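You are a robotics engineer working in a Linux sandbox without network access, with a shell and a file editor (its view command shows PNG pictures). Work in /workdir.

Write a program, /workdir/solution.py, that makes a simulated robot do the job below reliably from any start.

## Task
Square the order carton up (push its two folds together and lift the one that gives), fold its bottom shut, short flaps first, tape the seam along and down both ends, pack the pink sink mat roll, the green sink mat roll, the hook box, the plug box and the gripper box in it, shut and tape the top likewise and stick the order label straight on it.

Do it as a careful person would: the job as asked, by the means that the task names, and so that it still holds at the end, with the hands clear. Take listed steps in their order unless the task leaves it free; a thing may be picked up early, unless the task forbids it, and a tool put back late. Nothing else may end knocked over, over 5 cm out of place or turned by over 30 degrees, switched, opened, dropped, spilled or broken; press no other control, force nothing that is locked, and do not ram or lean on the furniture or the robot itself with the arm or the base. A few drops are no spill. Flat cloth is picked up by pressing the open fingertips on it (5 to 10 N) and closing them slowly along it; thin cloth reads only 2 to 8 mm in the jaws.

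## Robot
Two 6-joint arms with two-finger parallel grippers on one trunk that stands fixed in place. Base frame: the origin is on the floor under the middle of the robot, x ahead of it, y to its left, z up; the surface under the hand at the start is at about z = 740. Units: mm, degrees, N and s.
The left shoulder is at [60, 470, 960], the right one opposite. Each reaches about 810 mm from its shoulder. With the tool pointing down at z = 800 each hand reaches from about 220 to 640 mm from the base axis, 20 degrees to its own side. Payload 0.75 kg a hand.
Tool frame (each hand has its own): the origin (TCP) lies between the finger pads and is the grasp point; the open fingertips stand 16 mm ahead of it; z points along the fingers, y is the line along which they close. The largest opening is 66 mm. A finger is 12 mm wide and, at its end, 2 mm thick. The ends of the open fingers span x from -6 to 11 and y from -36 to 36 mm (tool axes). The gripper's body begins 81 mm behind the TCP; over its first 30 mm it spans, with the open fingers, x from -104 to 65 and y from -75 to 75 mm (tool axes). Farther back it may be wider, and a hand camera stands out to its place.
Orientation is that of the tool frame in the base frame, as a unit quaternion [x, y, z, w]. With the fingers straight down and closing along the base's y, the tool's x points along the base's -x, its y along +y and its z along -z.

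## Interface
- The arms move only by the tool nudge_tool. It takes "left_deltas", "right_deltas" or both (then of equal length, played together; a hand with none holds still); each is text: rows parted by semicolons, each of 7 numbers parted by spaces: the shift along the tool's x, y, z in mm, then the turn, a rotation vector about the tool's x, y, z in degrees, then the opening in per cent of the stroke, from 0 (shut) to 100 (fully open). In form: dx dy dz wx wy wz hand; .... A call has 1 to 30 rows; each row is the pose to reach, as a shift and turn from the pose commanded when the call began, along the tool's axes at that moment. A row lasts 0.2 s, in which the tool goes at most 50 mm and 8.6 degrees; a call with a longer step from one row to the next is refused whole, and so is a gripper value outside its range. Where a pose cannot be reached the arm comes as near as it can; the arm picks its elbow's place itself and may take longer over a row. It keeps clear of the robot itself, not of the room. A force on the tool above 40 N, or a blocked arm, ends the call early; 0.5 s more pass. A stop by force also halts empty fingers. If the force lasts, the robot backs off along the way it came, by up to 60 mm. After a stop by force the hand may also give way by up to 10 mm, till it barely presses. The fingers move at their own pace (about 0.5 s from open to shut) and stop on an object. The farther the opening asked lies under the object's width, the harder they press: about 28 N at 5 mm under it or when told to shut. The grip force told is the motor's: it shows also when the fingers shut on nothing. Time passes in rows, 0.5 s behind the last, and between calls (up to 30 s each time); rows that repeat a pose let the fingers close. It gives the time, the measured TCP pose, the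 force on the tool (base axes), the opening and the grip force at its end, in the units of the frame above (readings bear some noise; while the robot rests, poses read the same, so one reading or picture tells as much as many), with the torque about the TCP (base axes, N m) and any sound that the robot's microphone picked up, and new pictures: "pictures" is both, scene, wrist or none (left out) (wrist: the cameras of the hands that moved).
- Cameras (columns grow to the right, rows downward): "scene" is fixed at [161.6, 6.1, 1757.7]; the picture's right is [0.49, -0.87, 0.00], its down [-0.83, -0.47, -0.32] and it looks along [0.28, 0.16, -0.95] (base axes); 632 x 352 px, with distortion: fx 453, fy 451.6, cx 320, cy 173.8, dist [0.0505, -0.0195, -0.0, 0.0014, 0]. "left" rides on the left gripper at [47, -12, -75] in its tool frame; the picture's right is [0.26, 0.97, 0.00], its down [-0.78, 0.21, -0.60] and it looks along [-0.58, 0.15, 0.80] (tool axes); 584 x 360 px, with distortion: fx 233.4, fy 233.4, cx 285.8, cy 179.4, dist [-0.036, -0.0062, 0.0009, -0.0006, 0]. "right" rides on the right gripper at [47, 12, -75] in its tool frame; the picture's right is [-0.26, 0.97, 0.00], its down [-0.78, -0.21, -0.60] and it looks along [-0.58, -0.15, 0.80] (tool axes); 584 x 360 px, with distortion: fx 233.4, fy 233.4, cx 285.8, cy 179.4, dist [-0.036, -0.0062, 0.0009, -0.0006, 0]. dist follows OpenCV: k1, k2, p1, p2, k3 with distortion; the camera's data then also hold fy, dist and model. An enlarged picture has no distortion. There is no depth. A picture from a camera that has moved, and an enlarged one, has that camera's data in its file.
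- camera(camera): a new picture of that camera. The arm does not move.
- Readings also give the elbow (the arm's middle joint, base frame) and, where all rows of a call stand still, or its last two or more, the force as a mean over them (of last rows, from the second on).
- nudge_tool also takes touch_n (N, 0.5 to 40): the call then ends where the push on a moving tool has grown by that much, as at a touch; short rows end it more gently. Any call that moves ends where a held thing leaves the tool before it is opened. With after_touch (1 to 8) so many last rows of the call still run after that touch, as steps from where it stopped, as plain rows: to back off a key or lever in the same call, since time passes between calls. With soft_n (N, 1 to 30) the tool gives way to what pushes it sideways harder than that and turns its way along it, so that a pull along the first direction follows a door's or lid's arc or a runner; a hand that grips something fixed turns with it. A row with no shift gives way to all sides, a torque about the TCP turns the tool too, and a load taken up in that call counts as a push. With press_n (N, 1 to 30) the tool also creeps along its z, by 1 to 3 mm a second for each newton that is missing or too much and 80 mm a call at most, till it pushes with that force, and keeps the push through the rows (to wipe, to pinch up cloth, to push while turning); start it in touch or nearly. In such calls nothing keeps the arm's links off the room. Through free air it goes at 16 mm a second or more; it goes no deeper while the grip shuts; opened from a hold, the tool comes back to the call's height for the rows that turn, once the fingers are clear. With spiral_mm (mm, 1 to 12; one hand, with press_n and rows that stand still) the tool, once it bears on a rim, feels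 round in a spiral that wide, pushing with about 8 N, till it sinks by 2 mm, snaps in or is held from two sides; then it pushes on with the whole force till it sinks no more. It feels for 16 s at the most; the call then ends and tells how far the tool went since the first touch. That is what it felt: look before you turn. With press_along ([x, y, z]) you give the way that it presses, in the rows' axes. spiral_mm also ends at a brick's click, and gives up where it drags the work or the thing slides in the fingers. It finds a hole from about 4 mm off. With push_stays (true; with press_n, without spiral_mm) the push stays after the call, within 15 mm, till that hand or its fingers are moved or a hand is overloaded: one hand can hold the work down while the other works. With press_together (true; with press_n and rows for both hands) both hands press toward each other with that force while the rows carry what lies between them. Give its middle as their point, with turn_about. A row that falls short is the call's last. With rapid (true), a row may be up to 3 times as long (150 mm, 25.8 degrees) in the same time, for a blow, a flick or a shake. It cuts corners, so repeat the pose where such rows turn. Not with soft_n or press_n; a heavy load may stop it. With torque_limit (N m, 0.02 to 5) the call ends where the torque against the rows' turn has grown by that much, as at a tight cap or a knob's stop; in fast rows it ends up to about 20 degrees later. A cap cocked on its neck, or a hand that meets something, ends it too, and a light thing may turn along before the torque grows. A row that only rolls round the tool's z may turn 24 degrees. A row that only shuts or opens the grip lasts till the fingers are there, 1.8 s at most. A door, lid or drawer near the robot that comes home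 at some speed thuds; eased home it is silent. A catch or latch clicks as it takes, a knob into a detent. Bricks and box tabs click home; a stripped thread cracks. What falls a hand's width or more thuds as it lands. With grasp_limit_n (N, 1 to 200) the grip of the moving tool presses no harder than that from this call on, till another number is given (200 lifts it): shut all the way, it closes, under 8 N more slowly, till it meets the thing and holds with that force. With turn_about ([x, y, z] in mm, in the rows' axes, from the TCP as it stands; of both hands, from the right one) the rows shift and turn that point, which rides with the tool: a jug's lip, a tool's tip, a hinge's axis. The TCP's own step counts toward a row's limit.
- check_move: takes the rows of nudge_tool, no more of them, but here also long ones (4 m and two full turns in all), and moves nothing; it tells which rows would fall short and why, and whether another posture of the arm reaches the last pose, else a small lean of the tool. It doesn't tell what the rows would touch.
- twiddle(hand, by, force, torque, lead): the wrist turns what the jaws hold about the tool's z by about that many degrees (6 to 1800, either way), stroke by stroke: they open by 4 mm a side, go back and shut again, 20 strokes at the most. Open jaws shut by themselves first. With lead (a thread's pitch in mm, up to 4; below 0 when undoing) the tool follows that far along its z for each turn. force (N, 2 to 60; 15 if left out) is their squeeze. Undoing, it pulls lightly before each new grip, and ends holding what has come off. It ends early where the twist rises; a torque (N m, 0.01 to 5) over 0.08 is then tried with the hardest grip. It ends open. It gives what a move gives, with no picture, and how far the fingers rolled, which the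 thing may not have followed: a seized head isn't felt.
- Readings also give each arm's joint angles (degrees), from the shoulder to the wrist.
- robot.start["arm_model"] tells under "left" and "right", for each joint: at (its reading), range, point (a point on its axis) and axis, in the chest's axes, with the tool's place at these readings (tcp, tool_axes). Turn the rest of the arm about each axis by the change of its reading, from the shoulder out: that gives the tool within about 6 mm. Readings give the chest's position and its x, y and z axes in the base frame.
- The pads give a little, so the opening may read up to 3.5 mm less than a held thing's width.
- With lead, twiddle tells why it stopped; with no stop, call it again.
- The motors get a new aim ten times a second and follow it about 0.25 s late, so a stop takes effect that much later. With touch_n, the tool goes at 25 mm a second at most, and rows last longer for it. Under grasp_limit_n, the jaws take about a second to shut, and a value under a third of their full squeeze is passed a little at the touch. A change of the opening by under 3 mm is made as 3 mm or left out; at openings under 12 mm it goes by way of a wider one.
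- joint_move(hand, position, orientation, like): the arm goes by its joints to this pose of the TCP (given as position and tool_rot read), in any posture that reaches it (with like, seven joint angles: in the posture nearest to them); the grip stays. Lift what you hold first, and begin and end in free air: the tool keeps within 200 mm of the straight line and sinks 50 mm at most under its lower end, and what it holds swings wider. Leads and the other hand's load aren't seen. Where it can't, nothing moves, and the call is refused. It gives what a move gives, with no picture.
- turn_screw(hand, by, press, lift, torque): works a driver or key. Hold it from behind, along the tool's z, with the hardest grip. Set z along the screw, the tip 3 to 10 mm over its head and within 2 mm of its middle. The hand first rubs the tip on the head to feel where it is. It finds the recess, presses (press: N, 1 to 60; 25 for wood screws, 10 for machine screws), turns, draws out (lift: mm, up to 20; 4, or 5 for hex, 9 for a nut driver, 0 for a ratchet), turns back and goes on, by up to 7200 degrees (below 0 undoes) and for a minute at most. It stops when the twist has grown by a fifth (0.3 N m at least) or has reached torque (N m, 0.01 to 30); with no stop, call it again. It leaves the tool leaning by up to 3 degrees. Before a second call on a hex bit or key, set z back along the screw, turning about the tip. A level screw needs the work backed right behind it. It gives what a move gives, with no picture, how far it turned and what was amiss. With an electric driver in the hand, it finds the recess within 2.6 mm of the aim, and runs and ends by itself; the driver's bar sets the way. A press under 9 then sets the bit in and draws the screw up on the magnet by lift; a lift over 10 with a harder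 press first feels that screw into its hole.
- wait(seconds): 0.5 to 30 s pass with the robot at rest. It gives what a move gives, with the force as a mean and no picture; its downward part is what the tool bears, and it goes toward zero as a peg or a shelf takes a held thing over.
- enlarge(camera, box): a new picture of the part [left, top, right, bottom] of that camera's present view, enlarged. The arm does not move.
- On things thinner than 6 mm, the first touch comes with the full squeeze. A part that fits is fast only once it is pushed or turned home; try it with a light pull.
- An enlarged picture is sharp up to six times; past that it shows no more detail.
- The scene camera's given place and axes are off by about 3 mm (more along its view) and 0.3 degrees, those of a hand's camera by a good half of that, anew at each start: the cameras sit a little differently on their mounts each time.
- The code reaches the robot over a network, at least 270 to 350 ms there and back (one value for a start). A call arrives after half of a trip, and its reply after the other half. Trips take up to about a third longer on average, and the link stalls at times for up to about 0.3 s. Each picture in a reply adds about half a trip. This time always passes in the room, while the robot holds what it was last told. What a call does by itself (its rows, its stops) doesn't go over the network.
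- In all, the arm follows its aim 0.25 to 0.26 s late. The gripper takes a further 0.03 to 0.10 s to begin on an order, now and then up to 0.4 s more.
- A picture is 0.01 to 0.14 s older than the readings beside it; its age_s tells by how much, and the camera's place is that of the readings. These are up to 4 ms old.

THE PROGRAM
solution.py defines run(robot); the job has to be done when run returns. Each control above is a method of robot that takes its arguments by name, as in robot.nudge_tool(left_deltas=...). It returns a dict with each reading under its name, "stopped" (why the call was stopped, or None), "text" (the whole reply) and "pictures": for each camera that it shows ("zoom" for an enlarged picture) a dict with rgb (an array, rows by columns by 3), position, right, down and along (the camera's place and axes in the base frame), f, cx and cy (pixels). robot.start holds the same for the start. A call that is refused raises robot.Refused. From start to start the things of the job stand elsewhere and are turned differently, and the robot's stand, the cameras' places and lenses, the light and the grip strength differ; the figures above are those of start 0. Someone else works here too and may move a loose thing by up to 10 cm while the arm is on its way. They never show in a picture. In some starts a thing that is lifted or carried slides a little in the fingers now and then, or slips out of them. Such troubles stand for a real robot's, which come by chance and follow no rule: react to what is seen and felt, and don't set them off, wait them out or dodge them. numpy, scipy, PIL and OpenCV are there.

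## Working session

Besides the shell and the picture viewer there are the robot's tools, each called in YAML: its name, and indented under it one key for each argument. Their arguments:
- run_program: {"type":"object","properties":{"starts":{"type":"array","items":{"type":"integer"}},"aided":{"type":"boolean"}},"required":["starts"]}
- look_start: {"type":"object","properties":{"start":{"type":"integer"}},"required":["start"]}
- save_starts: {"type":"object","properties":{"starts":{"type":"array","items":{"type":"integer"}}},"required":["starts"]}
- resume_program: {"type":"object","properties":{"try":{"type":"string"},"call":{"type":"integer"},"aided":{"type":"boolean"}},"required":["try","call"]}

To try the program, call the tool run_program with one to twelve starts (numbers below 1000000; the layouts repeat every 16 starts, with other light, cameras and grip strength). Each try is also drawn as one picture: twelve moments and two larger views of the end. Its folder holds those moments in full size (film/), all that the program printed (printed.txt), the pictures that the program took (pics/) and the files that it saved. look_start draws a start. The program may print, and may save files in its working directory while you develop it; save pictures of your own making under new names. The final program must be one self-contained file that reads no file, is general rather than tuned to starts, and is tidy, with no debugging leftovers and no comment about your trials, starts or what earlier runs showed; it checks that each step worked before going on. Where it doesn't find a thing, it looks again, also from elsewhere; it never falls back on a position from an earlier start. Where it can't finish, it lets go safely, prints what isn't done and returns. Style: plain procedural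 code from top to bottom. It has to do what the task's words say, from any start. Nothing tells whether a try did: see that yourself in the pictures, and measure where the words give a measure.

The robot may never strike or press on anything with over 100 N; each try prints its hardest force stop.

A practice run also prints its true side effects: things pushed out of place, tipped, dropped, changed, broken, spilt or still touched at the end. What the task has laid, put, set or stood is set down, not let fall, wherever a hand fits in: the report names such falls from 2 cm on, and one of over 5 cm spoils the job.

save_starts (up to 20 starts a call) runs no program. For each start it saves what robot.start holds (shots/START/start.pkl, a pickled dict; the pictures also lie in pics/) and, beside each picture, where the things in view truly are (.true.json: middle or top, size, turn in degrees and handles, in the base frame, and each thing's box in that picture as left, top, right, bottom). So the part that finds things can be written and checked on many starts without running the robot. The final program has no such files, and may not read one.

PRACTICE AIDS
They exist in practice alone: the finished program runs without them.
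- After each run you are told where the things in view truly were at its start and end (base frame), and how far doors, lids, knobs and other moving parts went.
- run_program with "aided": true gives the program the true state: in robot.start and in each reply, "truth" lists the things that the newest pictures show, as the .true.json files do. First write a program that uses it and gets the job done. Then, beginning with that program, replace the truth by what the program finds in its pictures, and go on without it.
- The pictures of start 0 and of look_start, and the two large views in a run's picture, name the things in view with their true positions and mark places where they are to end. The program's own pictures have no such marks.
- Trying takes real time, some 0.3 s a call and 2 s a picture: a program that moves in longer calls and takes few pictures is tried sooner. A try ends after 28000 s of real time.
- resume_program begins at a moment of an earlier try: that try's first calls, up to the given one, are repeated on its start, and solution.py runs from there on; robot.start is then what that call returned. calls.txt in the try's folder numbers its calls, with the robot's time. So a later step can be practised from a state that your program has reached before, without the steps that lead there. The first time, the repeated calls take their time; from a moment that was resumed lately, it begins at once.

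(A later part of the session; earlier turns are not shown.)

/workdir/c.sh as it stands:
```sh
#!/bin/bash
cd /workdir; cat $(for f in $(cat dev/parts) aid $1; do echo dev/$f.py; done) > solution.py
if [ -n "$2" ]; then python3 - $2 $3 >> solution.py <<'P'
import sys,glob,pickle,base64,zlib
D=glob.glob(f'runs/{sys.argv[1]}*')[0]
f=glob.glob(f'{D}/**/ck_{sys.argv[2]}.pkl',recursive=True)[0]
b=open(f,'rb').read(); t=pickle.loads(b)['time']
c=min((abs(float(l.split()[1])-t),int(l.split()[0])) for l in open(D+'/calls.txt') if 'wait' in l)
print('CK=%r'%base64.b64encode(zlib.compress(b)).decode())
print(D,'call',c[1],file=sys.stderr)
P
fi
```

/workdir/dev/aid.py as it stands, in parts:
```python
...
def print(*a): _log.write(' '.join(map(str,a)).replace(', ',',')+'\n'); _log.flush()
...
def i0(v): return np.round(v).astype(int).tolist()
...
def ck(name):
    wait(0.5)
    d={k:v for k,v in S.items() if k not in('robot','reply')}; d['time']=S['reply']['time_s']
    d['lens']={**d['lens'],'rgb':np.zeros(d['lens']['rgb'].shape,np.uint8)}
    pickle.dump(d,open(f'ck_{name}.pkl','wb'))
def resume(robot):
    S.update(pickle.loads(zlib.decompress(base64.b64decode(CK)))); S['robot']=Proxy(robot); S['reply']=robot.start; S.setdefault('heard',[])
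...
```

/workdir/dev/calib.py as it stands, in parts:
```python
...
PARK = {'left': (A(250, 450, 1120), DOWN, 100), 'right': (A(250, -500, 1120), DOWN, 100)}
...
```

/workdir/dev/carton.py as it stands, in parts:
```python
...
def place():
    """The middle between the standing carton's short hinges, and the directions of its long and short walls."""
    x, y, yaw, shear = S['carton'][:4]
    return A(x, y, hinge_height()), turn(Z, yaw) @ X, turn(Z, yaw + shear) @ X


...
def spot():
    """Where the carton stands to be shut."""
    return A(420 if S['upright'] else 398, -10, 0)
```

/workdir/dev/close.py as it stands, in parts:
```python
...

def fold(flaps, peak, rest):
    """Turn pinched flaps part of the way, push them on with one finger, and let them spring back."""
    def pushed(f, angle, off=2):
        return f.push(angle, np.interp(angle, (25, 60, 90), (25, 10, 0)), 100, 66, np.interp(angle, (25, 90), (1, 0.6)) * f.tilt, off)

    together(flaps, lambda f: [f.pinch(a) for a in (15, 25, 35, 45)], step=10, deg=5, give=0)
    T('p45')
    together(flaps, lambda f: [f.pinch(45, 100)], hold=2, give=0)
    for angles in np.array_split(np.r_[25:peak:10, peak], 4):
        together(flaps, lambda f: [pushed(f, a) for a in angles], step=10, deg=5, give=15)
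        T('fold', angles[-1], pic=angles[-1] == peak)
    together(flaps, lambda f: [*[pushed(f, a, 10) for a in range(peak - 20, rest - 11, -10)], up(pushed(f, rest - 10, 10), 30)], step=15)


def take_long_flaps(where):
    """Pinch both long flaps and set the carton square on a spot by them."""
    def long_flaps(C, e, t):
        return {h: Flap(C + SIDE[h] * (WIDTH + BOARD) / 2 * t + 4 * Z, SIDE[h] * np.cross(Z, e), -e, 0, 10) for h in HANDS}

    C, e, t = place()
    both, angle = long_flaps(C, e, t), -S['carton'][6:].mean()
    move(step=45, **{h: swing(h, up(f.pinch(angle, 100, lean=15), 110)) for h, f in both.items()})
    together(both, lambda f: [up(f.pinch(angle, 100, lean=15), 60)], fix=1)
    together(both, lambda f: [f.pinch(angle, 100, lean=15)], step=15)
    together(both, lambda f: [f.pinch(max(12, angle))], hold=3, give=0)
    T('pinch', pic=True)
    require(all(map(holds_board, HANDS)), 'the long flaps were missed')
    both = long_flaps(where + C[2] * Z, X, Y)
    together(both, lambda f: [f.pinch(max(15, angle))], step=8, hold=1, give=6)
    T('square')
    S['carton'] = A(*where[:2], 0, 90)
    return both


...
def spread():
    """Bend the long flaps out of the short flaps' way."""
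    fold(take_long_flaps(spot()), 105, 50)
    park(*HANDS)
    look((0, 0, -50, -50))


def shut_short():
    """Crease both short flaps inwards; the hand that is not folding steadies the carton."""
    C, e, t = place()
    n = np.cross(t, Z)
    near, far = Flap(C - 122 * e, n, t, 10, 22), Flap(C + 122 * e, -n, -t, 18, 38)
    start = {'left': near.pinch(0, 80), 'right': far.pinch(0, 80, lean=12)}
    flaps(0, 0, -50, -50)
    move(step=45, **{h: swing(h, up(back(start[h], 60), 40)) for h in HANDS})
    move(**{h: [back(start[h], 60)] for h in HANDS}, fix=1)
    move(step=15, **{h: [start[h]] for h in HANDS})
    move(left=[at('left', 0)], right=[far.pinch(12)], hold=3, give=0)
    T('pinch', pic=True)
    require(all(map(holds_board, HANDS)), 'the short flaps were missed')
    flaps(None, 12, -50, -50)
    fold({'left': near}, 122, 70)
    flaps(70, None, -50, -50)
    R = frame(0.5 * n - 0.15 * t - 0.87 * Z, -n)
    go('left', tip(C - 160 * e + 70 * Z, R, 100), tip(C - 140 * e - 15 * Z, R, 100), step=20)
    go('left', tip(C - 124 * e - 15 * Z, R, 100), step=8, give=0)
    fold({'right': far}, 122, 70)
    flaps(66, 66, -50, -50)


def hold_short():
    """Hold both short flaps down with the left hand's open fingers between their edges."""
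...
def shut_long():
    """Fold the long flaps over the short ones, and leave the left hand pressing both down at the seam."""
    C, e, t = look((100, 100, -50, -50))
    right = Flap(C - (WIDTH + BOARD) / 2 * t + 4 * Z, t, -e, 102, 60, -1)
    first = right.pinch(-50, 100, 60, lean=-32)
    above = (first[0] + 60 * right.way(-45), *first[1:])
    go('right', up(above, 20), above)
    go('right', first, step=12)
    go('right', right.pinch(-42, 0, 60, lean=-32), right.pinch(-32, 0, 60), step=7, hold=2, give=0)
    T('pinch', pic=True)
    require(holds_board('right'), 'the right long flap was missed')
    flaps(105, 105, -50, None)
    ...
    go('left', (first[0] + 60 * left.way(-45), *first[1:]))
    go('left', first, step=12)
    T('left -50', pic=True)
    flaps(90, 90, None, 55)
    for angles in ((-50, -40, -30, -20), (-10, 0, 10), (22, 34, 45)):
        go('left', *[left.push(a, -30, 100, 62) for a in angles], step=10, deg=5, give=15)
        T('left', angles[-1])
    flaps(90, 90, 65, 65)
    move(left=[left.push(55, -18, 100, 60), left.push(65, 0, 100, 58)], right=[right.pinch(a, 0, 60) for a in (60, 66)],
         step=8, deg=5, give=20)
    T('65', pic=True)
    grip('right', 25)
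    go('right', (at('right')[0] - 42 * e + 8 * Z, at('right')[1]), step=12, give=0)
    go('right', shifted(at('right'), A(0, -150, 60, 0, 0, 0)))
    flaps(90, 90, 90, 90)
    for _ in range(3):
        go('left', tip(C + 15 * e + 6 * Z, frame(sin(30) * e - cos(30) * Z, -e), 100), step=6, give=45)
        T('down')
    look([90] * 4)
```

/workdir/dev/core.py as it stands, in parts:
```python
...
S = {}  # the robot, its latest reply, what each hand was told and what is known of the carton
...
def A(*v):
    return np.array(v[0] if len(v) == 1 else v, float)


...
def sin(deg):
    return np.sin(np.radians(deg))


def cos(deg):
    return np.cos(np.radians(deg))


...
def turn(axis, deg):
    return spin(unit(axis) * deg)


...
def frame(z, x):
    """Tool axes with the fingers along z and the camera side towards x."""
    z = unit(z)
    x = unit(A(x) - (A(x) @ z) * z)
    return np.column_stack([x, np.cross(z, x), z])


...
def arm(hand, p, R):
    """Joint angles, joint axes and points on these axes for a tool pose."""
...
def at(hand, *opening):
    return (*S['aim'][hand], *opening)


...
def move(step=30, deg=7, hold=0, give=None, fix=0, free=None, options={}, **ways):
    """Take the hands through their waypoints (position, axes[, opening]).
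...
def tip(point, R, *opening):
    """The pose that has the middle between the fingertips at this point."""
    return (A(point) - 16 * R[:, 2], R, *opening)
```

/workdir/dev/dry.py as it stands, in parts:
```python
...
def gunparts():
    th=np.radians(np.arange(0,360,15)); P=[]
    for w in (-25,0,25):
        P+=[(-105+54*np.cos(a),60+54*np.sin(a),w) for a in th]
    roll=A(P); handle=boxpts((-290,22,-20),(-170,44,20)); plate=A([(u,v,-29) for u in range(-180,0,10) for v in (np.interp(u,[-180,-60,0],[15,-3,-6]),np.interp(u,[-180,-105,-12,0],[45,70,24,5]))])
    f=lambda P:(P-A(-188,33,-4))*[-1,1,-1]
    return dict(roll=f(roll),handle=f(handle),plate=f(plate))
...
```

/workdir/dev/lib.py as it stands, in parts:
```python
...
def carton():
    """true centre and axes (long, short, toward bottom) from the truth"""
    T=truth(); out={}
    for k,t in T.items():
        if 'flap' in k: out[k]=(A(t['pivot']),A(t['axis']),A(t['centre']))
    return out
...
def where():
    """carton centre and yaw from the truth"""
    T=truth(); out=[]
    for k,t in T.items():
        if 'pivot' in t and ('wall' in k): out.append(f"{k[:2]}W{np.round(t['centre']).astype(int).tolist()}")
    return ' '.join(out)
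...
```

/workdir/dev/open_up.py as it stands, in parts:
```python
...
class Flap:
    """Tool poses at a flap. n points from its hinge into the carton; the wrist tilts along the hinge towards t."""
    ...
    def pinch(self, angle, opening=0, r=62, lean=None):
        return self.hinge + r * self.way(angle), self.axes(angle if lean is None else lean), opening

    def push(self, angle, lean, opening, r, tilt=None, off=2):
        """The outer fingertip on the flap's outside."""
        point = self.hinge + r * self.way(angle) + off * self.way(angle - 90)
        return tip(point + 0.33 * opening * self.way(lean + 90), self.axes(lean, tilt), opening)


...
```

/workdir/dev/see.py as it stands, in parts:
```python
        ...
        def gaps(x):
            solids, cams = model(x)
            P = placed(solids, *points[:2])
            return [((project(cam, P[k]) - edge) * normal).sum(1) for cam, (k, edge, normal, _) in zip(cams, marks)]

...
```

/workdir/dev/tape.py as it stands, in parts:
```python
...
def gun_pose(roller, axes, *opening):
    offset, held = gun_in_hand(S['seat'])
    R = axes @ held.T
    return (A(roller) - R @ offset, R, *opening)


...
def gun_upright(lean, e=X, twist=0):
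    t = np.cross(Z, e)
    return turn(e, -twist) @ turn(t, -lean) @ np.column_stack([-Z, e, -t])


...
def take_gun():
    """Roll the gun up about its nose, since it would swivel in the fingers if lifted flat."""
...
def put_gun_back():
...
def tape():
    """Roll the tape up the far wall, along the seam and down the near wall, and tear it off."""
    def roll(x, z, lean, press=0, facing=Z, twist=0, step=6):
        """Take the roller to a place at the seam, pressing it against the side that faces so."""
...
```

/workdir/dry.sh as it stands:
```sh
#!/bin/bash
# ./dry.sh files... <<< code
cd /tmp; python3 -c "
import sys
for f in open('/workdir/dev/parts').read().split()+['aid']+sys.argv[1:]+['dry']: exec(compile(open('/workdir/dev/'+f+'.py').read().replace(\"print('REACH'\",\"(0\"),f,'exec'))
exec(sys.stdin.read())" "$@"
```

```bash
cd /workdir; cat dev/tape.py dev/open_up.py
```

```text
# ---------------------------------------------------------------- taping

# The gun's axes: from the handle to the roller, from the roller to the blade, and up as it lies.
FLIP = np.diag([-1.0, 1, -1])
GUN_GRIP = A(-188, 33, -4)
ROLLER = -FLIP @ GUN_GRIP
TAPE = tinted(29, 11, 0.42)


def gun_in_hand(seat):
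    """The gun's roller and axes in the tool frame, when it has slid and swivelled in the fingers by this much."""
    swivel = turn(Y, seat[3])
    return seat[:3] + swivel @ ROLLER, swivel @ FLIP


def gun_pose(roller, axes, *opening):
    offset, held = gun_in_hand(S['seat'])
    R = axes @ held.T
    return (A(roller) - R @ offset, R, *opening)


def roller():
    p, R = pose('right')
    return p + R @ gun_in_hand(S['seat'])[0]


def tape_solids(seat, p, R):
    """The tape on the roller, on its way there and on its roll."""
    offset, held = gun_in_hand(seat)
    centre, axes = p + R @ offset, R @ held
    return (drum(centre, axes, 25, 48) + drum(centre + axes @ (GUN_HUB * A(1, 1, 0)), axes, 108, 48)
            + [solid(centre + axes @ A(-44, 0, 0), axes @ turn(Z, -12), 88, 8, 48)])


def see_gun():
    """Measure how the gun sits in the fingers."""
    p, R = pose('right')
    cams = [view('scene', roller() + 50 * Z, 110), view('left')]
    seat, found = fit(lambda x: (tape_solids(x, p, R), cams), S['seat'], (4, 2, 2, 5), TAPE, spans=(40, 25, 15, 8, 4), spacing=5)
    T('note', 'seat', f1(seat), i0(found), GUN(cams))
    require(found[:, 0].sum() > max(20, 0.3 * found[:, 1].sum()), 'the tape gun does not sit in the fingers')
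    S['seat'] = seat


def gun_rolled(place, angle, *opening):
    """The gun rolled up from its place by this angle, with its nose on the table."""
    flat = turn(Z, place[2])
    roller = A(*place[:2], 0) - flat @ GUN_HUB - angle / 2 * X
    roller[2] = TABLE + 12 * sin(angle) + 29 * cos(angle)
    return gun_pose(roller, turn(turn(Z, place[2] + 25) @ X, angle) @ flat, *opening)


def gun_upright(lean, e=X, twist=0):
    t = np.cross(Z, e)
    return turn(e, -twist) @ turn(t, -lean) @ np.column_stack([-Z, e, -t])


def roll_gun(place, angles):
    for angle in angles:
        S['loads']['right']['gun'] = -4.5 * Z * min(1, 0.6 + angle / 150) * (angle > 0), A(-68, 12, -4) * min(1, angle / 62)
        go('right', gun_rolled(place, angle), step=10, deg=4, give=0)


def take_gun():
    """Roll the gun up about its nose, since it would swivel in the fingers if lifted flat."""
    S['seat'] = np.zeros(4)
    place = hover('tape gun', 'right', lambda place, rise: up(gun_rolled(place, 0, 90), rise + 10))
    S['gun home'] = place
    go('right', gun_rolled(place, 0), step=10, fix=1)
    grip('right', 0)
    T('gun')
    require(17 < width('right') < 28, 'the tape gun was missed')
    roll_gun(place, (8, 20, 35, 50, 62))
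    go('right', shifted(gun_rolled(place, 80), A(0, 0, 80, 0, 0, 0)), gun_pose((540, -300, 900), gun_upright(0)), step=20, deg=5)
    T('gun up')


def put_gun_back():
    place = S['gun home']
    go('right', gun_pose((540, -300, 900), gun_upright(0)), shifted(gun_rolled(place, 80), A(0, 0, 80, 0, 0, 0)), step=20, deg=5)
    go('right', up(gun_rolled(place, 62), 20), step=20, deg=5, fix=1)
    roll_gun(place, (62, 50, 35, 20, 8, 0))
    T('gun down')
    grip('right', 90)
    go('right', up(at('right'), 110), step=15, give=0)
    park('right')


def tape():
    """Roll the tape up the far wall, along the seam and down the near wall, and tear it off."""
    def roll(x, z, lean, press=0, facing=Z, twist=0, step=6):
        """Take the roller to a place at the seam, pressing it against the side that faces so."""
        goal = top + x * e + z * Z
        bear('right', press * facing, ROLLER)
        axes = gun_upright(lean, turn(Z, twist / 14 * max(0, 4 - S['carton'][2])) @ e, twist)
        go('right', gun_pose(goal + off, axes), step=step, deg=4, give=0)
        error = goal - roller()
        depth = error @ facing
        off[:] = limited(off + error, 20)
        if press:
            off[:] += (np.clip(-depth, -8, 8) - off @ facing) * facing
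        T('roll', x, z, press, i0(-error @ np.column_stack([e, t, Z])), i0(off), TWIST(), hands='right')

    def rips():
        """How often tape was heard to come off the roll since last asked."""
        count = S['heard'].count('rip')
        S['heard'].clear()
        return count

    C, e, t = place()
    top, off = C + 6 * Z, np.zeros(3)
    go('right', *[gun_pose(top + 152 * e - y * t + 30 * Z, gun_upright(16, e)) for y in (160, 0)], step=20, fix=1)
    see_gun()
    rips()
    for press in (4, 5, 6):
        go('right', gun_pose(top + 156 * e, gun_upright(12, e)), gun_pose(top + 150 * e - 36 * Z, gun_upright(5, e)), step=12, fix=2)
        off[:] = 0
        roll(140, -36, 5)
        roll(134, -36, 5, press / 2, e)
        for z in (-36, -36, -26, -16, -6):
            roll(134, z, 5, press, e)
        off[:] = 0
        if rips():
            break
        roll(150, -6, 8)
    else:
        raise Trouble('the tape did not stick on the far wall')
    for x, z in ((138, 2), (137, 16), (128, 22), (112, 20)):
        roll(x, z, 5)
    for x in (110, 94, 76):
        roll(x, 14, 0, 7)
    snap(top)
    R = turn(e, -45) @ frame(-Z, -e)
    go('left', up(at('left'), 5), step=5, give=0)
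    go('left', shifted(at('left'), A(-10, 10, 30, 0, 0, 0)), tip(top + 10 * e + 68 * t + 40 * Z, R, 0), step=15, fix=1)
    go('left', tip(top + 10 * e + 64 * t + 3 * Z, R), step=10, give=0)
    bear('left', 10 * Z, 16 * Z)
    go('left', tip(top + 10 * e + 64 * t, R), step=10, give=0)
    T('hold')
    for x, lean in ((40, 0), (0, 5), (-40, 15), (-80, 30), (-105, 42), (-116, 48)):
        roll(x, 14, lean, 6, step=10)
    require(rips() >= 6, 'the tape did not stick on the seam')
    snap(top)
    off[2] = 0
    roll(-130, 14, 56, twist=4)
    roll(-144, 8, 62, twist=10)
    for press in (5, 7, 9):
        roll(-144, -4, 66, twist=14)
        for z in (-8, -16, -24, -32, -40):
            roll(-135, z, 66, press, -e, 14)
        off[:] = 0
        roll(-150, -34, 64, twist=14)
        if rips():
            break
    else:
        raise Trouble('the tape did not stick on the near wall')
    snap(top - 120 * e, 120)
    for x, z, lean in ((-170, 10, 45), (-170, 45, 30), (-180, 70, 20)):
        roll(x, z, lean, twist=14, step=10)
    bear('left')
    go('left', up(at('left'), 60), step=15, give=0)
    park('left')
    go('right', gun_pose(top - 170 * e - 150 * t + 80 * Z, gun_upright(10)), step=20, deg=5)


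# ---------------------------------------------------------------- opening the carton

class Flap:
    """Tool poses at a flap. n points from its hinge into the carton; the wrist tilts along the hinge towards t."""

    def __init__(self, hinge, n, t, along, tilt, camera=1):
        self.hinge, self.n, self.t, self.tilt, self.camera = hinge + along * t, n, t, tilt, camera

    def way(self, angle):
        return sin(angle) * self.n + cos(angle) * Z

    def axes(self, angle, tilt=None):
        tilt, d = self.tilt if tilt is None else tilt, self.way(angle)
        return frame(-cos(tilt) * d - sin(tilt) * self.t, self.camera * (cos(tilt) * self.t - sin(tilt) * d))

    def pinch(self, angle, opening=0, r=62, lean=None):
        return self.hinge + r * self.way(angle), self.axes(angle if lean is None else lean), opening

    def push(self, angle, lean, opening, r, tilt=None, off=2):
        """The outer fingertip on the flap's outside."""
        point = self.hinge + r * self.way(angle) + off * self.way(angle - 90)
        return tip(point + 0.33 * opening * self.way(lean + 90), self.axes(lean, tilt), opening)


def lay_out():
    """Slide the flat carton to where both folds are free for the fingers."""
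    cam, sides = view('scene'), {1: [300], -1: [-240]}
    for name in list(THINGS)[:5]:
        for place in candidates(name, cam)[:1]:
            solids = shape(name, *place)
            for x, y, _ in placed(solids, *edge_points(solids, 10)[:2]):
                if abs(x - 445) < 140:
                    sides[np.sign(place[1])].append(y)
    goal = A(445, (min(sides[1]) + max(sides[-1])) / 2, 0)
    T('lay out', f1(goal), i0([min(sides[1]), max(sides[-1])]))

    def fingers(place, z):
        return {h: [tip(A(*place[:2], z) + turn(Z, place[2]) @ (SIDE[h] * 125 * Y), turn(X, -10 * SIDE[h]) @ DOWN, 0)] for h in HANDS}

    for _ in range(3):
        place = measure(lying, S['carton'], (30, 30, 8, 0.1))[:3]
        if (abs(place - goal) < (15, 8, 3)).all():
            return
        move(step=45, **{h: swing(h, w[0]) for h, w in fingers(place, TABLE + 120).items()})
        move(**fingers(place, TABLE + 30))
        for h in HANDS:
            bear(h, 5 * Z)
        move(step=8, give=0, **fingers(place, TABLE + 10))
        for way in (goal, goal):
            move(step=8, give=12, free=Z, **fingers(way, TABLE + 10))
            T('slide')
        for h in HANDS:
            bear(h)
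        move(**{h: [(pose(h)[0] + 40 * Z, at(h)[1])] for h in HANDS}, give=0)
        S['carton'][:3] = goal
        park(*HANDS)


def corner(hand):
    """The edge of the fingertips on the camera's side."""
    p, R = pose(hand)
    return p + R @ A(9, 0, 16)


def at_fold(hand, y, z, lean):
    """The open fingers along a fold of the lying carton, their inner edge at y from its first middle."""
    M = turn(Z, S['carton'][2])
    R = M @ turn(X, -SIDE[hand] * lean) @ frame(-Z, -SIDE[hand] * Y)
    return tip(A(*S['carton'][:2], TABLE + z) + y * M[:, 1] - 9 * R[:, 0], R, 100)


def squeeze(angle, newtons, rise, give=0, shift=0):
    """Hold the two folds where they are when the walls meet at this angle; gives their distance."""
    fold = (LENGTH + WIDTH) / 2 - shift
    high = np.interp(angle, (50, 95), (0, 28))
    left = at_fold('left', fold + BOARD * sin(angle) - high / np.tan(np.radians(max(angle, 90))), 4 + high,
                   np.interp(angle, (45, 95), (12, 36)))
    right = at_fold('right', fold - LENGTH - WIDTH * cos(angle) - 2 * sin(angle), rise + WIDTH * (sin(angle) - sin(FLAT)),
                    np.interp(angle, (40, 100, 125), (20, 5, 15)))
    way = unit(left[0] - right[0])
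    bear('left', newtons * way + 2 * Z * (angle < 50))
    bear('right', -newtons * way)
    move(step=6, hold=1, give=give, left=[left], right=[right])
    return norm(corner('left') - corner('right'))


def start_fold(rise):
    """Push the flat carton's folds together and lift the right one; tells whether the walls part."""
    def both(out, z, lean):
        return {h: [at_fold(h, SIDE[h] * ((LENGTH + WIDTH) / 2 + out[k]), z, lean[k])] for k, h in enumerate(HANDS)}

    move(step=45, **{h: swing(h, w[0]) for h, w in both((-20, -20), 130, (-10, -10)).items()})
    move(**both((-20, -20), 24, (-15, -15)), fix=1)
    move(step=6, **both((24, 36), 24, (-15, -15)))
    move(step=10, **both((7, 7), 24, (12, 20)), fix=1)
    for h in HANDS:
        bear(h, 3 * Z)
    move(step=8, hold=1, give=0, **both((7, 7), 2, (12, 20)))
    floor = {h: corner(h)[2] - TABLE for h in HANDS}
    T('floor', f1(list(floor.values())), pic=True)
    if max(floor.values()) < 9:
        bear('right')
        go('right', at_fold('right', -(LENGTH + WIDTH) / 2 - 3, floor['right'] + rise, 20), step=5, fix=2)
        for newtons in (5, 12):
            span = squeeze(FLAT, newtons, floor['right'] + rise)
            T('touch', round(span, 1), round(corner('right')[2] - TABLE - floor['right'], 1))
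        for angle, newtons in ((9, 13), (10, 17), (22, 15)):
            closer = span - squeeze(angle, newtons, floor['right'] + rise)
            T('lift', angle, round(closer, 1))
            if closer > 20:
                break
        if 4 < closer < 20:
            return True
        squeeze(FLAT, 6, floor['right'] + rise + 3)
    for h in HANDS:
        bear(h)
    move(give=0, **{h: [(pose(h)[0] + A(0, 8 * SIDE[h], 4), at(h)[1]), (pose(h)[0] + 60 * Z, at(h)[1])] for h in HANDS})
    park(*HANDS)
    return False


def square_up():
    """Open the carton and bend it past square, so that it stays open."""
    for rise in (3.5, 5, 2, 4, 3):
        lay_out()
        if start_fold(rise):
            break
    else:
        raise Trouble('the carton did not open')
    ck('p')
    for angle in (32, 44, 56, 68, 80, 90, 100):
        shift = min(WIDTH * (1 - cos(angle)), S['carton'][1] + 93)
        span = squeeze(angle, np.interp(angle, (30, 60), (13, 8)), 6, give=10, shift=shift)
        if span < 280:
            break
        T('open', angle, round(span), round(np.sqrt(LENGTH ** 2 + WIDTH ** 2 + 2 * LENGTH * WIDTH * cos(angle))), pic=angle in (56, 80, 100))
    fold = (LENGTH + WIDTH) / 2 - shift

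    def on_wall(angle, off=0):
        return at_fold('right', fold - LENGTH - WIDTH * cos(angle) - 3 - off, WIDTH * sin(angle), np.interp(angle, (100, 125), (5, 15)))

    bear('left')
    bear('right', A(0, -3, 9))
    move(step=8, give=0, left=[at_fold('left', fold + 30, 32, 36), at_fold('left', fold + 85, 75, 36)], right=[on_wall(106), on_wall(112)])
    T('alone', pic=True)
    go('left', at_fold('left', fold + 175, 150, 36))
    for angle in (120, 128, 135):
        go('right', on_wall(angle), step=8, give=8)
        T('bend', angle, pic=angle == 135)
    bear('right')
    go('right', *[on_wall(angle, 3) for angle in range(128, 70, -8)], step=6, give=0)
    T('eased', pic=True)
    go('right', up(on_wall(80, 30), 70))
    park(*HANDS)
    x, y, yaw, _ = S['carton']
    measure(lying, A(*(A(x, y, 0) + turn(Z, yaw) @ Y * (fold - LENGTH / 2))[:2], yaw, 90), (15, 30, 5, 20))


def holds_board(hand):
    return 0.8 < width(hand) < 9


def stand_up():
    """Take the open carton by a bottom flap, tip it bottom up and turn its seam towards the robot."""
    x, y, yaw, shear = S['carton']
    hinge = -WIDTH / 2 * A(cos(shear), sin(shear), 0) + A(0, -BOARD / 2, LONG_HINGE)
    p, R, _ = Flap(hinge, Y, -X, 30, 35).pinch(0)

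    def held(centre, M, opening=0):
        return centre + M @ p, M @ R, opening

    def tipped(t, clear):
        M = turn(Z, yaw * (1 - t)) @ turn(Y, 90 * t - 90) @ turn(Z, 90)
        centre = A(x, y, 0) + (spot() - A(x, y, 0)) * min(1, 2 * t)
        return held(centre + (TABLE + clear + abs(M[2]) @ A(0, WIDTH / 2 * sin(shear) + BOARD, FLAP + LONG_HINGE)) * Z, M)

    def turned(t, clear):
        M = turn(Z, 90 - 90 * t) @ turn(X, clear / 4)
        return held(spot() + (TABLE + clear + FLAP + LONG_HINGE) * Z, M)

    first = (*tipped(0, 0)[:2], 70)
    go('right', *swing('right', up(back(first, 52), 150)), step=45)
    go('right', back(first, 52), fix=1)
    go('right', first, step=12, fix=1)
    grip('right', 0)
    T('flap', pic=True)
    require(holds_board('right'), 'the bottom flap was missed')
    go('right', *[tipped(t, 14) for t in np.linspace(0, 1, 7)], step=15, deg=5, give=0)
    T('tipped', pic=True)
    go('right', *[turned(t, 22) for t in np.linspace(0, 1, 7)], step=15, deg=4, give=0)
    T('turned', pic=True)
    go('right', turned(1, 1), step=6, hold=1, give=0)
    grip('right', 100)
    go('right', back(at('right'), 70), step=15, give=0)
    park('right')
    S['carton'] = A(*spot()[:2], 0, shear)
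    look([0] * 4)
```

```bash
cd /workdir && cat > /tmp/d2.py <<'E'
S['upright']=True; S['carton']=A(418,-10,0,90); C=place()[0]
dry(PARK['left'],PARK['right'],ang=[0,0,-50,-50],C=C,more={k:STUFF[k] for k in ('gun','feeder')}); DRY['lim']=8
def holds_board(h): return True
shut_short(); hold_short(); shut_long()
E
./dry.sh < /tmp/d2.py
```

```text
shut_short:67 l:494[13,102,37] r:551[31,102,72]
shut_short:68 l:485[14,59,38] r:545[33,54,76]
shut_short:69 l:477[15,54,39] r:558[33,51,76]
shut_short:70 l:477[15,49,39] r:547[33,46,75]
together:6 l:573[46,93,46] SH66 l.d405-r.rail=-5
together:6 l:573[46,93,42] SH66 l.d405-r.rail=-5
together:6 l:568[43,90,46] l.d405-r.rail=-3 l.d405-r.d405=5
together:6 l:555[22,73,46] l.d405-r.rail=-1
together:6 l:548[11,65,43] l.d405-r.rail=4
together:6 l:540[10,60,42]
together:6 l:560[19,76,45] l.d405-r.rail=4
shut_short:77 l:545[38,70,104]
shut_short:78 l:468[38,45,103]
together:6 r:538[141,42,159] r.rail-rightF=-2 r.d405-rightF=-2 r.d405-nearF=-2 r.cam-rightF=5
together:6 r:457[141,4,159] r.cam-rightF=5
together:6 r:487[136,32,158] r.d405-rightF=-2 r.rail-rightF=-2 r.d405-nearF=1 r.cam-rightF=7
together:6 r:512[25,47,66]
together:6 r:528[21,54,57] r.cam-rightF=7
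together:6 r:532[21,53,59] r.cam-rightF=-1
together:6 r:530[23,56,63] r.cam-rightF=1
hold_short:93 r:579[23,68,61]
hold_short:94 r:575[25,67,62] r.cam-rightF=3
hold_short:97 l:542[36,74,143] l.rail-r.d405=6
hold_short:98 l:540[4,73,140] l.rail-r.d405=7
hold_short:100 l:545[4,68,138]
hold_short:103 r:556[71,63,119] r.cam-rightF=4
shut_long:113 r:409[106,59,129]
shut_long:114 r:287[108,52,6] r.d405-plat=1
shut_long:115 r:301[107,52,5] r.d405-plat=2
shut_long:120 r:385[100,61,52]
shut_long:120 r:475[73,82,92]
shut_long:120 r:512[67,93,110] r.d405-plat=1
shut_long:125 l:553[4,77,138]
shut_long:126 l:530[66,72,130]
shut_long:127 l:371[95,12,42]
shut_long:131 l:428[60,21,62]
shut_long:131 l:453[11,24,67]
shut_long:131 l:474[15,26,72]
shut_long:134 l:561[27,65,73] r:528[69,98,120] SH67 r.d405-plat=-2
shut_long:137 r:528[69,98,120] SH67 r.d405-plat=-2
shut_long:138 r:527[69,101,120] SH66 r.rail-plat=-14 r.d405-plat=-2
shut_long:139 r:497[66,100,115] r.rail-plat=-6
shut_long:142 l:559[30,64,73]
shut_long:142 l:553[30,61,73]
shut_long:142 l:553[30,61,73]
```

```bash
cd /workdir && sed "s/S\['upright'\]=True/S['upright']=False/; s/418/398/" /tmp/d2.py | ./dry.sh; grep -n "ROOM=" dev/dry.py | cut -c1-200
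```

```text
shut_short:67 l:528[11,102,31] r:569[27,101,64]
shut_short:68 l:517[12,73,32] r:560[29,64,68]
shut_short:69 l:503[12,67,33] r:562[29,60,68]
shut_short:70 l:497[12,61,33] r:552[28,55,67]
together:6 l:573[47,98,38] l.d405-r.rail=-5
together:6 l:573[47,98,34] l.d405-r.rail=-5
together:6 l:570[44,95,40] l.d405-r.rail=-3 l.d405-r.d405=5
together:6 l:566[21,83,40] l.d405-r.rail=-1
together:6 l:557[10,75,39] l.d405-r.rail=4
together:6 l:545[8,70,39]
together:6 l:576[18,88,39] l.d405-r.rail=4
shut_short:77 l:562[33,82,97]
shut_short:78 l:480[33,56,96]
together:6 r:543[28,50,75] r.cam-rightF=5
together:6 r:457[10,7,69] r.cam-rightF=5
together:6 r:495[25,42,74] r.cam-rightF=8
together:6 r:520[19,57,58]
together:6 r:533[18,63,52] r.cam-rightF=7
together:6 r:531[19,61,53] r.cam-rightF=-1
together:6 r:536[18,65,56] r.cam-rightF=1
hold_short:93 r:586[21,78,55]
hold_short:94 r:581[23,76,57] r.cam-rightF=3
hold_short:97 l:558[31,88,145] l.rail-r.d405=6
hold_short:98 l:555[3,85,142] l.rail-r.d405=7
hold_short:100 l:550[3,78,141]
hold_short:103 r:558[66,71,106] r.cam-rightF=4
shut_long:113 r:416[85,64,111]
shut_long:114 r:296[91,52,25]
shut_long:115 r:313[90,52,21]
shut_long:120 r:399[84,68,66]
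shut_long:120 r:481[66,89,102]
shut_long:120 r:511[67,98,118]
shut_long:125 l:565[3,90,140]
shut_long:126 l:549[29,85,132]
shut_long:127 l:379[28,21,28]
shut_long:131 l:448[14,35,62]
shut_long:131 l:472[10,38,66]
shut_long:131 l:489[13,38,70]
shut_long:134 l:573[25,77,71] r:524[70,103,128]
shut_long:137 r:524[70,103,128]
shut_long:138 r:523[69,107,127]
shut_long:139 r:497[67,105,124]
shut_long:142 l:570[28,76,69]
shut_long:142 l:561[28,71,69]
shut_long:142 l:561[28,71,69]
39:ROOM={'table':(A(600,0,690),np.eye(3),A(335,600,50)),'plat':(A(0,0,700),np.eye(3),A(185,600,133)),'leaf':(A(734,-20,872),turn(Y,36),A(3,210,165))}
```

View /workdir/runs/071_start1/film/11_971s.png

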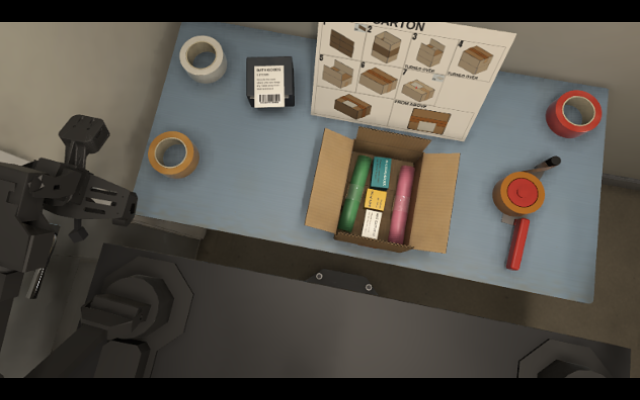

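```bash
cd /workdir && cat > /tmp/d3.py <<'E'
for upr,x in ((False,398),(True,420),(True,435)):
  S['upright']=upr; S['carton']=A(x,-10,0,90); C,e,t=place()
  for tilt in (25,30,38,45):
    far=Flap(C+122*e,-e,-t,18,tilt)
    print(upr,x,tilt,[ (a,*i0(arm('right',*far.pinch(a)[:2])[0][3:5])) for a in (12,25,35,40,45)])
E
./dry.sh < /tmp/d3.py | tr -d ' '
```

```text
False39825[(12,12,68),(25,2,47),(35,-11,34),(40,-21,28),(45,-36,23)]
False39830[(12,18,62),(25,9,42),(35,-2,28),(40,-12,22),(45,-29,16)]
False39838[(12,28,55),(25,25,36),(35,21,22),(40,18,15),(45,10,7)]
False39845[(12,40,50),(25,42,33),(35,49,21),(40,59,15),(45,81,10)]
True42025[(12,14,58),(25,4,37),(35,-12,23),(40,-29,18),(45,-55,15)]
True42030[(12,21,53),(25,14,32),(35,1,18),(40,-16,11),(45,-60,7)]
True42038[(12,33,47),(25,35,28),(35,42,13),(40,60,7),(45,137,4)]
True42045[(12,46,44),(25,55,28),(35,77,17),(40,99,14),(45,127,14)]
True43525[(12,14,62),(25,5,39),(35,-10,24),(40,-24,18),(45,-49,15)]
True43530[(12,20,56),(25,14,34),(35,4,19),(40,-10,12),(45,-47,7)]
True43538[(12,32,50),(25,34,30),(35,41,15),(40,54,9),(45,112,4)]
True43545[(12,45,46),(25,53,30),(35,72,19),(40,92,15),(45,119,14)]
```

```bash
cd /workdir && python3 - <<'E'
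s=open('dev/close.py').read()
s=s.replace("def fold(flaps, peak, rest):","def fold(flaps, peak, rest, pinched=45):")
s=s.replace("[f.pinch(a) for a in (15, 25, 35, 45)]","[f.pinch(a) for a in np.linspace(15, pinched, 4)]").replace("[f.pinch(45, 100)]","[f.pinch(pinched, 100)]")
s=s.replace("fold({'right': far}, 122, 70)","fold({'right': far}, 122, 70, 36 if S['upright'] else 45)")
s=s.replace("t, -e, 102, 60, -1)","t, -e, 102, TILT if S['upright'] else 60, -1)")
open('dev/close.py','w').write(s)
E
for t in 52 46; do (echo TILT=$t; cat /tmp/d2.py) | ./dry.sh | sed -n '14,16p;27,$p'; echo; done
```

```text
together:6 r:538[45,42,101]
together:6 r:478[45,12,101]
together:6 r:487[41,32,95]
shut_long:113 r:410[105,60,132]
shut_long:114 r:281[109,41,5]
shut_long:115 r:296[108,41,3]
shut_long:120 r:392[97,56,62]
shut_long:120 r:492[64,84,98]
shut_long:120 r:532[61,97,115]
shut_long:125 l:553[4,77,138]
shut_long:126 l:530[66,72,130]
shut_long:127 l:371[95,12,42]
shut_long:131 l:428[60,21,62]
shut_long:131 l:453[11,24,67]
shut_long:131 l:474[15,26,72]
shut_long:134 l:561[27,65,73] r:551[64,104,125] SH69 r.d405-plat=5
shut_long:137 r:551[64,104,125] SH69
shut_long:138 r:549[64,107,124] SH69 r.rail-plat=-10 r.d405-plat=7
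shut_long:139 r:519[61,105,119] r.rail-plat=-1
shut_long:142 l:559[30,64,73]
shut_long:142 l:553[30,61,73]
shut_long:142 l:553[30,61,73]

together:6 r:538[45,42,101]
together:6 r:478[45,12,101]
together:6 r:487[41,32,95]
shut_long:113 r:410[102,60,135]
shut_long:114 r:280[110,33,10]
shut_long:115 r:295[108,33,7]
shut_long:120 r:398[94,54,70]
shut_long:120 r:505[57,86,102]
shut_long:120 r:548[57,101,118] SH65
shut_long:125 l:553[4,77,138]
shut_long:126 l:530[66,72,130]
shut_long:127 l:371[95,12,42]
shut_long:131 l:428[60,21,62]
shut_long:131 l:453[11,24,67]
shut_long:131 l:474[15,26,72]
shut_long:134 l:561[27,65,73] r:567[61,109,129] SH69 l.cam-r.f=-2
shut_long:137 r:567[61,109,129] SH68 l.cam-r.f=-5
shut_long:138 r:566[61,111,128] SH69 l.cam-r.f=4
shut_long:139 r:535[57,109,121] SH64 r.rail-plat=3
shut_long:142 l:559[30,64,73]
shut_long:142 l:553[30,61,73]
shut_long:142 l:553[30,61,73]
```

```bash
cd /workdir && python3 - <<'E'
s=open('dev/close.py').read()
s=s.replace("""    move(left=[left.push(55, -18, 100, 60), left.push(65, 0, 100, 58)], right=[right.pinch(a, 0, 60) for a in (60, 66)],
         step=8, deg=5, give=20)
""","""    move(left=[left.push(53, -20, 100, 60), left.push(61, -7, 100, 58)], right=[right.pinch(a, 0, 60) for a in (58, 59)],
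         step=8, deg=5, give=20)
""").replace("at('right')[0] - 42 * e + 8 * Z","at('right')[0] - 38 * e + 8 * Z").replace("A(0, -150, 60, 0, 0, 0)","A(0, -150, 70, 0, 0, 0)")
open('dev/close.py','w').write(s)
E
for t in 56 53; do (echo TILT=$t; cat /tmp/d2.py) | ./dry.sh | sed -n '28,29p;32p;39,$p'; echo; done;  sed "s/S\['upright'\]=True/S['upright']=False/; s/418/398/" /tmp/d2.py | ./dry.sh | tail -7
```

```text
shut_long:114 r:283[109,47,4] r.d405-plat=6
shut_long:115 r:298[108,47,3]
shut_long:120 r:522[64,95,113] r.d405-plat=6
shut_long:134 l:541[25,56,73] r:529[65,97,116] SH64 r.d405-plat=3
shut_long:137 r:529[65,97,116] SH64 r.d405-plat=3
shut_long:138 r:527[64,100,116] r.rail-plat=1 r.d405-plat=5
shut_long:139 r:498[63,98,112]
shut_long:142 l:553[30,61,73]
shut_long:142 l:553[30,61,73]
shut_long:142 l:553[30,61,73]

shut_long:114 r:282[109,43,4]
shut_long:115 r:296[108,43,2]
shut_long:120 r:530[62,97,114]
shut_long:134 l:541[25,56,73] r:537[63,99,118] SH65 r.d405-plat=7
shut_long:137 r:537[63,99,118] SH65 r.d405-plat=7
shut_long:138 r:535[62,102,118] SH65 r.rail-plat=3
shut_long:139 r:506[61,100,113]
shut_long:142 l:553[30,61,73]
shut_long:142 l:553[30,61,73]
shut_long:142 l:553[30,61,73]

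shut_long:134 l:554[23,67,71] r:516[68,100,122]
shut_long:137 r:516[68,100,122]
shut_long:138 r:516[67,104,121]
shut_long:139 r:491[65,102,118]
shut_long:142 l:561[28,71,69]
shut_long:142 l:561[28,71,69]
shut_long:142 l:561[28,71,69]
```

```bash
cd /workdir && sed -i "s/102, TILT if S\['upright'\] else 60, -1)/102, 54, -1)/" dev/close.py && cat > /tmp/d4.py <<'E'
S['upright']=UP; S['carton']=A(420 if UP else 398,-10,YAW,90); C,e,t=place()
dry(tip(C + 15 * e + 6 * Z, frame(sin(30) * e - cos(30) * Z, -e), 100),PARK['right'],ang=[90]*4,C=C,more={k:STUFF[k] for k in ('feeder',)}); DRY['lim']=8
DRY['things']['tape gun']=A(492,-345,0)
def see_gun(): pass
class H(list):
    def count(s,k): return 9
S['heard']=H()
def width(h): return 22
take_gun(); HELD['right']=gunparts(); tape()
E
(echo UP,YAW=True,0; cat /tmp/d4.py) | ./dry.sh | sed -n '11,$p' | awk '{k=$0; sub(/^[^ ]* /,"",k); if ($0 ~ /=|SH|!!/) print}' ; echo ---; (echo UP,YAW=False,0; cat /tmp/d4.py) | ./dry.sh | sed -n '11,$p' | grep -E '=|SH|!!' | cut -c1-100
```

```text
tape:118 r:590[95,64,75] SH69
tape:118 r:591[94,64,77] SH69
tape:118 r:592[93,63,79] SH69
roll:98 r:588[94,63,79] SH69 r.plate-farW=3 r.plate-farF=5 r.plate-leftF=6
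roll:98 r:585[94,63,76] SH69 r.plate-farW=5 r.plate-farF=6 r.plate-leftF=8
roll:98 r:583[95,63,74] SH68 r.plate-farW=8
roll:98 r:581[95,63,74] SH68 r.plate-farW=4 r.plate-farF=6 r.plate-leftF=7
roll:98 r:580[95,63,74] SH69 r.plate-farF=-1 r.plate-farW=-1 r.plate-leftF=1
roll:98 r:577[95,63,74] SH69 r.plate-farF=-1 r.plate-leftF=-1 r.plate-farW=3
roll:98 r:577[95,62,79] SH68 r.plate-farF=-1 r.plate-leftF=-1 r.plate-farW=7
roll:98 r:584[92,63,81] SH68 r.plate-farF=-2 r.plate-leftF=2 r.plate-farW=3
roll:98 r:601[91,63,93]!! SH68 r.plate-leftF=3 r.plate-farF=7
roll:98 r:597[92,63,90]!! SH69 r.plate-farF=-1 r.plate-leftF=0 r.plate-farW=6
roll:98 r:580[92,62,83] SH67 r.plate-farF=-0 r.plate-leftF=0
roll:98 r:590[91,62,92] SH69
roll:98 r:587[93,62,90] SH68 r.plate-leftF=-1 r.plate-farF=1
roll:98 r:570[96,62,82] r.plate-farF=-2 r.plate-leftF=-2
roll:98 r:550[100,61,76] r.plate-farF=-1 r.plate-leftF=0
roll:98 r:519[107,60,68] r.plate-farF=-1 r.plate-leftF=1
roll:98 r:473[115,59,54] r.plate-leftF=-1 r.plate-nearF=2
roll:98 r:416[129,57,34] r.plate-leftF=-2 r.plate-nearF=-2
roll:98 r:352[141,56,14] r.plate-leftF=-2 r.plate-nearW=-1 r.plate-nearF=-1
roll:98 r:315[147,57,25] r.plate-nearW=-1 r.plate-nearF=-0 r.plate-leftF=4
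roll:98 r:302[151,57,35] r.plate-nearF=-2 r.plate-nearW=1 r.plate-leftF=1
roll:98 r:302[152,45,45] r.plate-plat=6
roll:98 r:301[152,46,46] r.plate-plat=3 r.roll-plat=7
roll:98 r:301[153,47,47] r.plate-plat=-4 r.roll-plat=2
roll:98 r:300[154,49,47] r.plate-plat=-11 r.roll-plat=-8 r.rail-plat=7
roll:98 r:337[153,47,44] r.plate-plat=-7 r.roll-plat=-1
---
roll:98 r:569[94,62,76] r.plate-farW=3 r.plate-farF=5 r.plate-leftF=6
roll:98 r:569[94,62,76] r.plate-farW=3 r.plate-farF=5 r.plate-leftF=6
roll:98 r:569[94,62,76] r.plate-farW=3 r.plate-farF=5 r.plate-leftF=6
roll:98 r:571[94,62,78] r.plate-farW=3 r.plate-farF=5 r.plate-leftF=6
roll:98 r:574[93,62,80] r.plate-farW=4 r.plate-farF=6 r.plate-leftF=6
roll:98 r:576[92,62,82] r.plate-farW=6 r.plate-farF=6 r.plate-leftF=7
```

```bash
cd /workdir && cat > /tmp/d5.py <<'E'
S['upright']=True; S['seat']=np.zeros(4); HELD['right']=gunparts()
def rep(h,p,R,*g):
    q=arm(h,p,R)[0]; return q
for x,y,yaw in ((420,-10,0),(410,-25,0),(400,-25,0),(410,-25,-4),(400,-10,-4),(395,-30,0),(410,-40,0)):
    S['carton']=A(x,y,yaw,90); C,e,t=place(); top=C+6*Z; DRY.update(C=C,ang=None)
    far=[rep('right',*gun_pose(top+a*e+z*Z,gun_upright(l,e)))[1] for a,z,l in ((156,0,12),(150,-36,5),(134,-36,5),(137,16,5))]
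    out=[]
    for a,z,l in ((-144,-4,66),(-135,-40,66),(-150,-34,64)):
        P=gun_pose(top+a*e+z*Z,gun_upright(l,turn(Z,max(0,4-yaw))@e,14)); g=gaps({'right':(*P,0)},['right'])
        k=min((k for k in g if 'plat' in k[-4:]),key=g.get); out.append((round(rep('right',*P)[3]),k,round(g[k])))
    near=Flap(C-122*e,e,t,10,22); left=Flap(C+87*t+4*Z,-t,-e,-20,28)
    L=[rep('left',*w)[1] for w in (near.pinch(45),tip(C+15*e+6*Z,frame(sin(30)*e-cos(30)*Z,-e)),left.push(61,-7,100,58),tip(C+57*t-20*Z,turn(e,-5)@frame(-Z,-t)))]
    print(x,y,yaw,'far',i0(far),out,'L',i0(L))
E
./dry.sh < /tmp/d5.py
```

```text
420 -10 0 far [65, 73, 68, 66] [(155, 'r.plate-plat', 36), (155, 'r.plate-plat', 10), (157, 'r.plate-plat', 11)] L [66, 59, 52, 57]
410 -25 0 far [61, 68, 64, 61] [(157, 'r.plate-plat', 31), (157, 'r.plate-plat', 6), (160, 'r.plate-plat', 5)] L [67, 61, 54, 58]
400 -25 0 far [59, 65, 62, 59] [(160, 'r.plate-plat', 25), (160, 'r.plate-plat', 2), (162, 'r.plate-plat', -1)] L [65, 60, 53, 57]
410 -25 -4 far [57, 63, 60, 56] [(157, 'r.plate-plat', 31), (158, 'r.plate-plat', 7), (160, 'r.plate-plat', 5)] L [69, 60, 53, 59]
400 -10 -4 far [56, 63, 59, 56] [(160, 'r.plate-plat', 25), (160, 'r.plate-plat', 2), (162, 'r.plate-plat', -1)] L [64, 55, 49, 55]
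395 -30 0 far [57, 64, 60, 57] [(161, 'r.plate-plat', 23), (161, 'r.plate-plat', 0), (163, 'r.plate-plat', -1)] L [65, 60, 54, 57]
410 -40 0 far [59, 66, 62, 59] [(157, 'r.plate-plat', 31), (157, 'r.plate-plat', 6), (159, 'r.plate-plat', 5)] L [71, 65, 57, 61]
```

```bash
cd /workdir && cat > /tmp/d6.py <<'E'
S['seat']=np.zeros(4)
for up_,x,y in ((False,391,-26),(True,414,-10)):
  S['upright']=up_; S['carton']=A(x,y,0,90); C,e,t=place(); top=C+6*Z
  for yaw in (-8,-4,0,4,8):
    print(up_,yaw,[round(arm('right',*gun_pose(top+a*e+z*Z,gun_upright(l,turn(Z,yaw)@e,14)))[0][3]) for a,z,l in ((-144,-4,66),(-135,-40,66),(-150,-34,64),(-170,10,45),(-180,70,20))])
E
./dry.sh < /tmp/d6.py; grep -E 'roll -1[3-5]' runs/063*/log.txt | cut -c1-170
```

```text
False -8 [-164, -171, -166, -169, 53]
False -4 [-179, 178, -178, 161, 64]
False 0 [166, 166, 170, 138, 70]
False 4 [152, 155, 157, 123, 73]
False 8 [140, 144, 146, 113, 75]
True -8 [-176, -179, -176, 177, 123]
True -4 [175, 173, 176, 164, 113]
True 0 [165, 165, 167, 153, 106]
True 4 [156, 157, 159, 142, 101]
True 8 [148, 149, 151, 133, 97]
roll -130 14 0 [3,4,3] [-2,-2,-3] tz-0.12/0.42 q4=164 t=482 |r p[134,12,1081] m[1,0,2] u[0,0,0] F[1,1,-2] w22 || BB=90 FB=90 LB=90 RB=90 sh=90 in[397,-17,921],176
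roll -144 8 0 [-1,2,0] [-1,-4,-3] tz-0.09/0.35 q4=163 t=484 |r p[101,13,1054] m[-1,1,2] u[0,0,0] F[0,1,-1] w22 || BB=90 FB=90 LB=90 RB=90 sh=90 in[397,-17,921],176
roll -144 -4 0 [0,0,-1] [0,-4,-2] tz-0.03/0.35 q4=157 t=486 |r p[93,9,1029] m[0,2,2] u[0,0,0] F[0,0,-2] w22 || BB=90 FB=90 LB=90 RB=90 sh=90 in[397,-17,921],176
roll -135 -8 5 [13,-4,6] [12,-2,-8] tz-0.07/0.74 q4=155 t=487 |r p[112,7,1027] m[9,0,2] u[0,0,0] F[-5,2,-1] w24 || BB=90 FB=90 LB=90 RB=90 sh=90 in[399,-17,921],176
roll -135 -16 5 [24,1,-1] [12,-3,-7] tz-0.01/0.83 q4=151 t=489 |r p[123,10,1012] m[8,0,1] u[0,0,0] F[-6,-1,-2] w25 || BB=90 FB=90 LB=90 RB=90 sh=90 in[399,-17,921],176
roll -135 -24 5 [25,-2,-1] [12,-1,-6] tz-0.23/1.01 q4=153 t=490 |r p[125,8,1005] m[10,0,2] u[0,0,0] F[-4,0,0] w25 || BB=90 FB=90 LB=90 RB=90 sh=90 in[399,-17,921],176
roll -135 -32 5 [25,0,-1] [12,-2,-5] tz-0.25/0.92 q4=153 t=491 |r p[126,10,998] m[11,0,1] u[0,0,0] F[-4,1,0] w25 || BB=90 FB=90 LB=90 RB=90 sh=90 in[399,-17,921],176
roll -135 -40 5 [25,1,1] [12,-3,-6] tz-0.22/0.90 q4=154 t=493 |r p[126,11,992] m[11,1,2] u[0,0,0] F[-3,1,0] w25 || BB=90 FB=90 LB=90 RB=90 sh=90 in[399,-17,921],176
roll -150 -34 0 [2,4,2] [-3,-4,-2] tz-0.08/0.33 q4=161 t=495 |r p[94,16,1006] m[2,2,0] u[0,0,0] F[1,0,-8] w25 || BB=90 FB=90 LB=90 RB=90 sh=90 in[399,-17,921],176
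```

```bash
cd /workdir && python3 - <<'E'
s=open('dev/carton.py').read()
s=s.replace('''    """Where the carton stands to be shut."""
    return A(420 if S['upright'] else 398, -10, 0)''','''    """Where the carton stands to be shut: x, y and yaw."""
    return A(410, -10, -2) if S['upright'] else A(398, -10, 0)''')
open('dev/carton.py','w').write(s)
s=open('dev/close.py').read()
s=s.replace("both = long_flaps(where + C[2] * Z, X, Y)","S['carton'] = A(*where, 90)\n    both = long_flaps(*place())").replace("    S['carton'] = A(*where[:2], 0, 90)\n","")
open('dev/close.py','w').write(s)
s=open('dev/tape.py').read()
s=s.replace("top + 150 * e - 36 * Z","top + 147 * e - 36 * Z").replace("(-8, -16, -24, -32, -40)","(-8, -16, -24, -31, -37)").replace("roll(-150, -34, 64","roll(-148, -30, 64")
open('dev/tape.py','w').write(s)
E
cat > dev/e40.py <<'E'
def run(robot):
    resume(robot)
    spread(); ck('o'); shut_short(); ck('q'); hold_short(); ck('r'); shut_long(); ck('s'); take_gun(); ck('t'); tape(); ck('u'); put_gun_back(); ck('v')
E
./c.sh e40 071 n
```

```text
runs/071_start1 call 492
```

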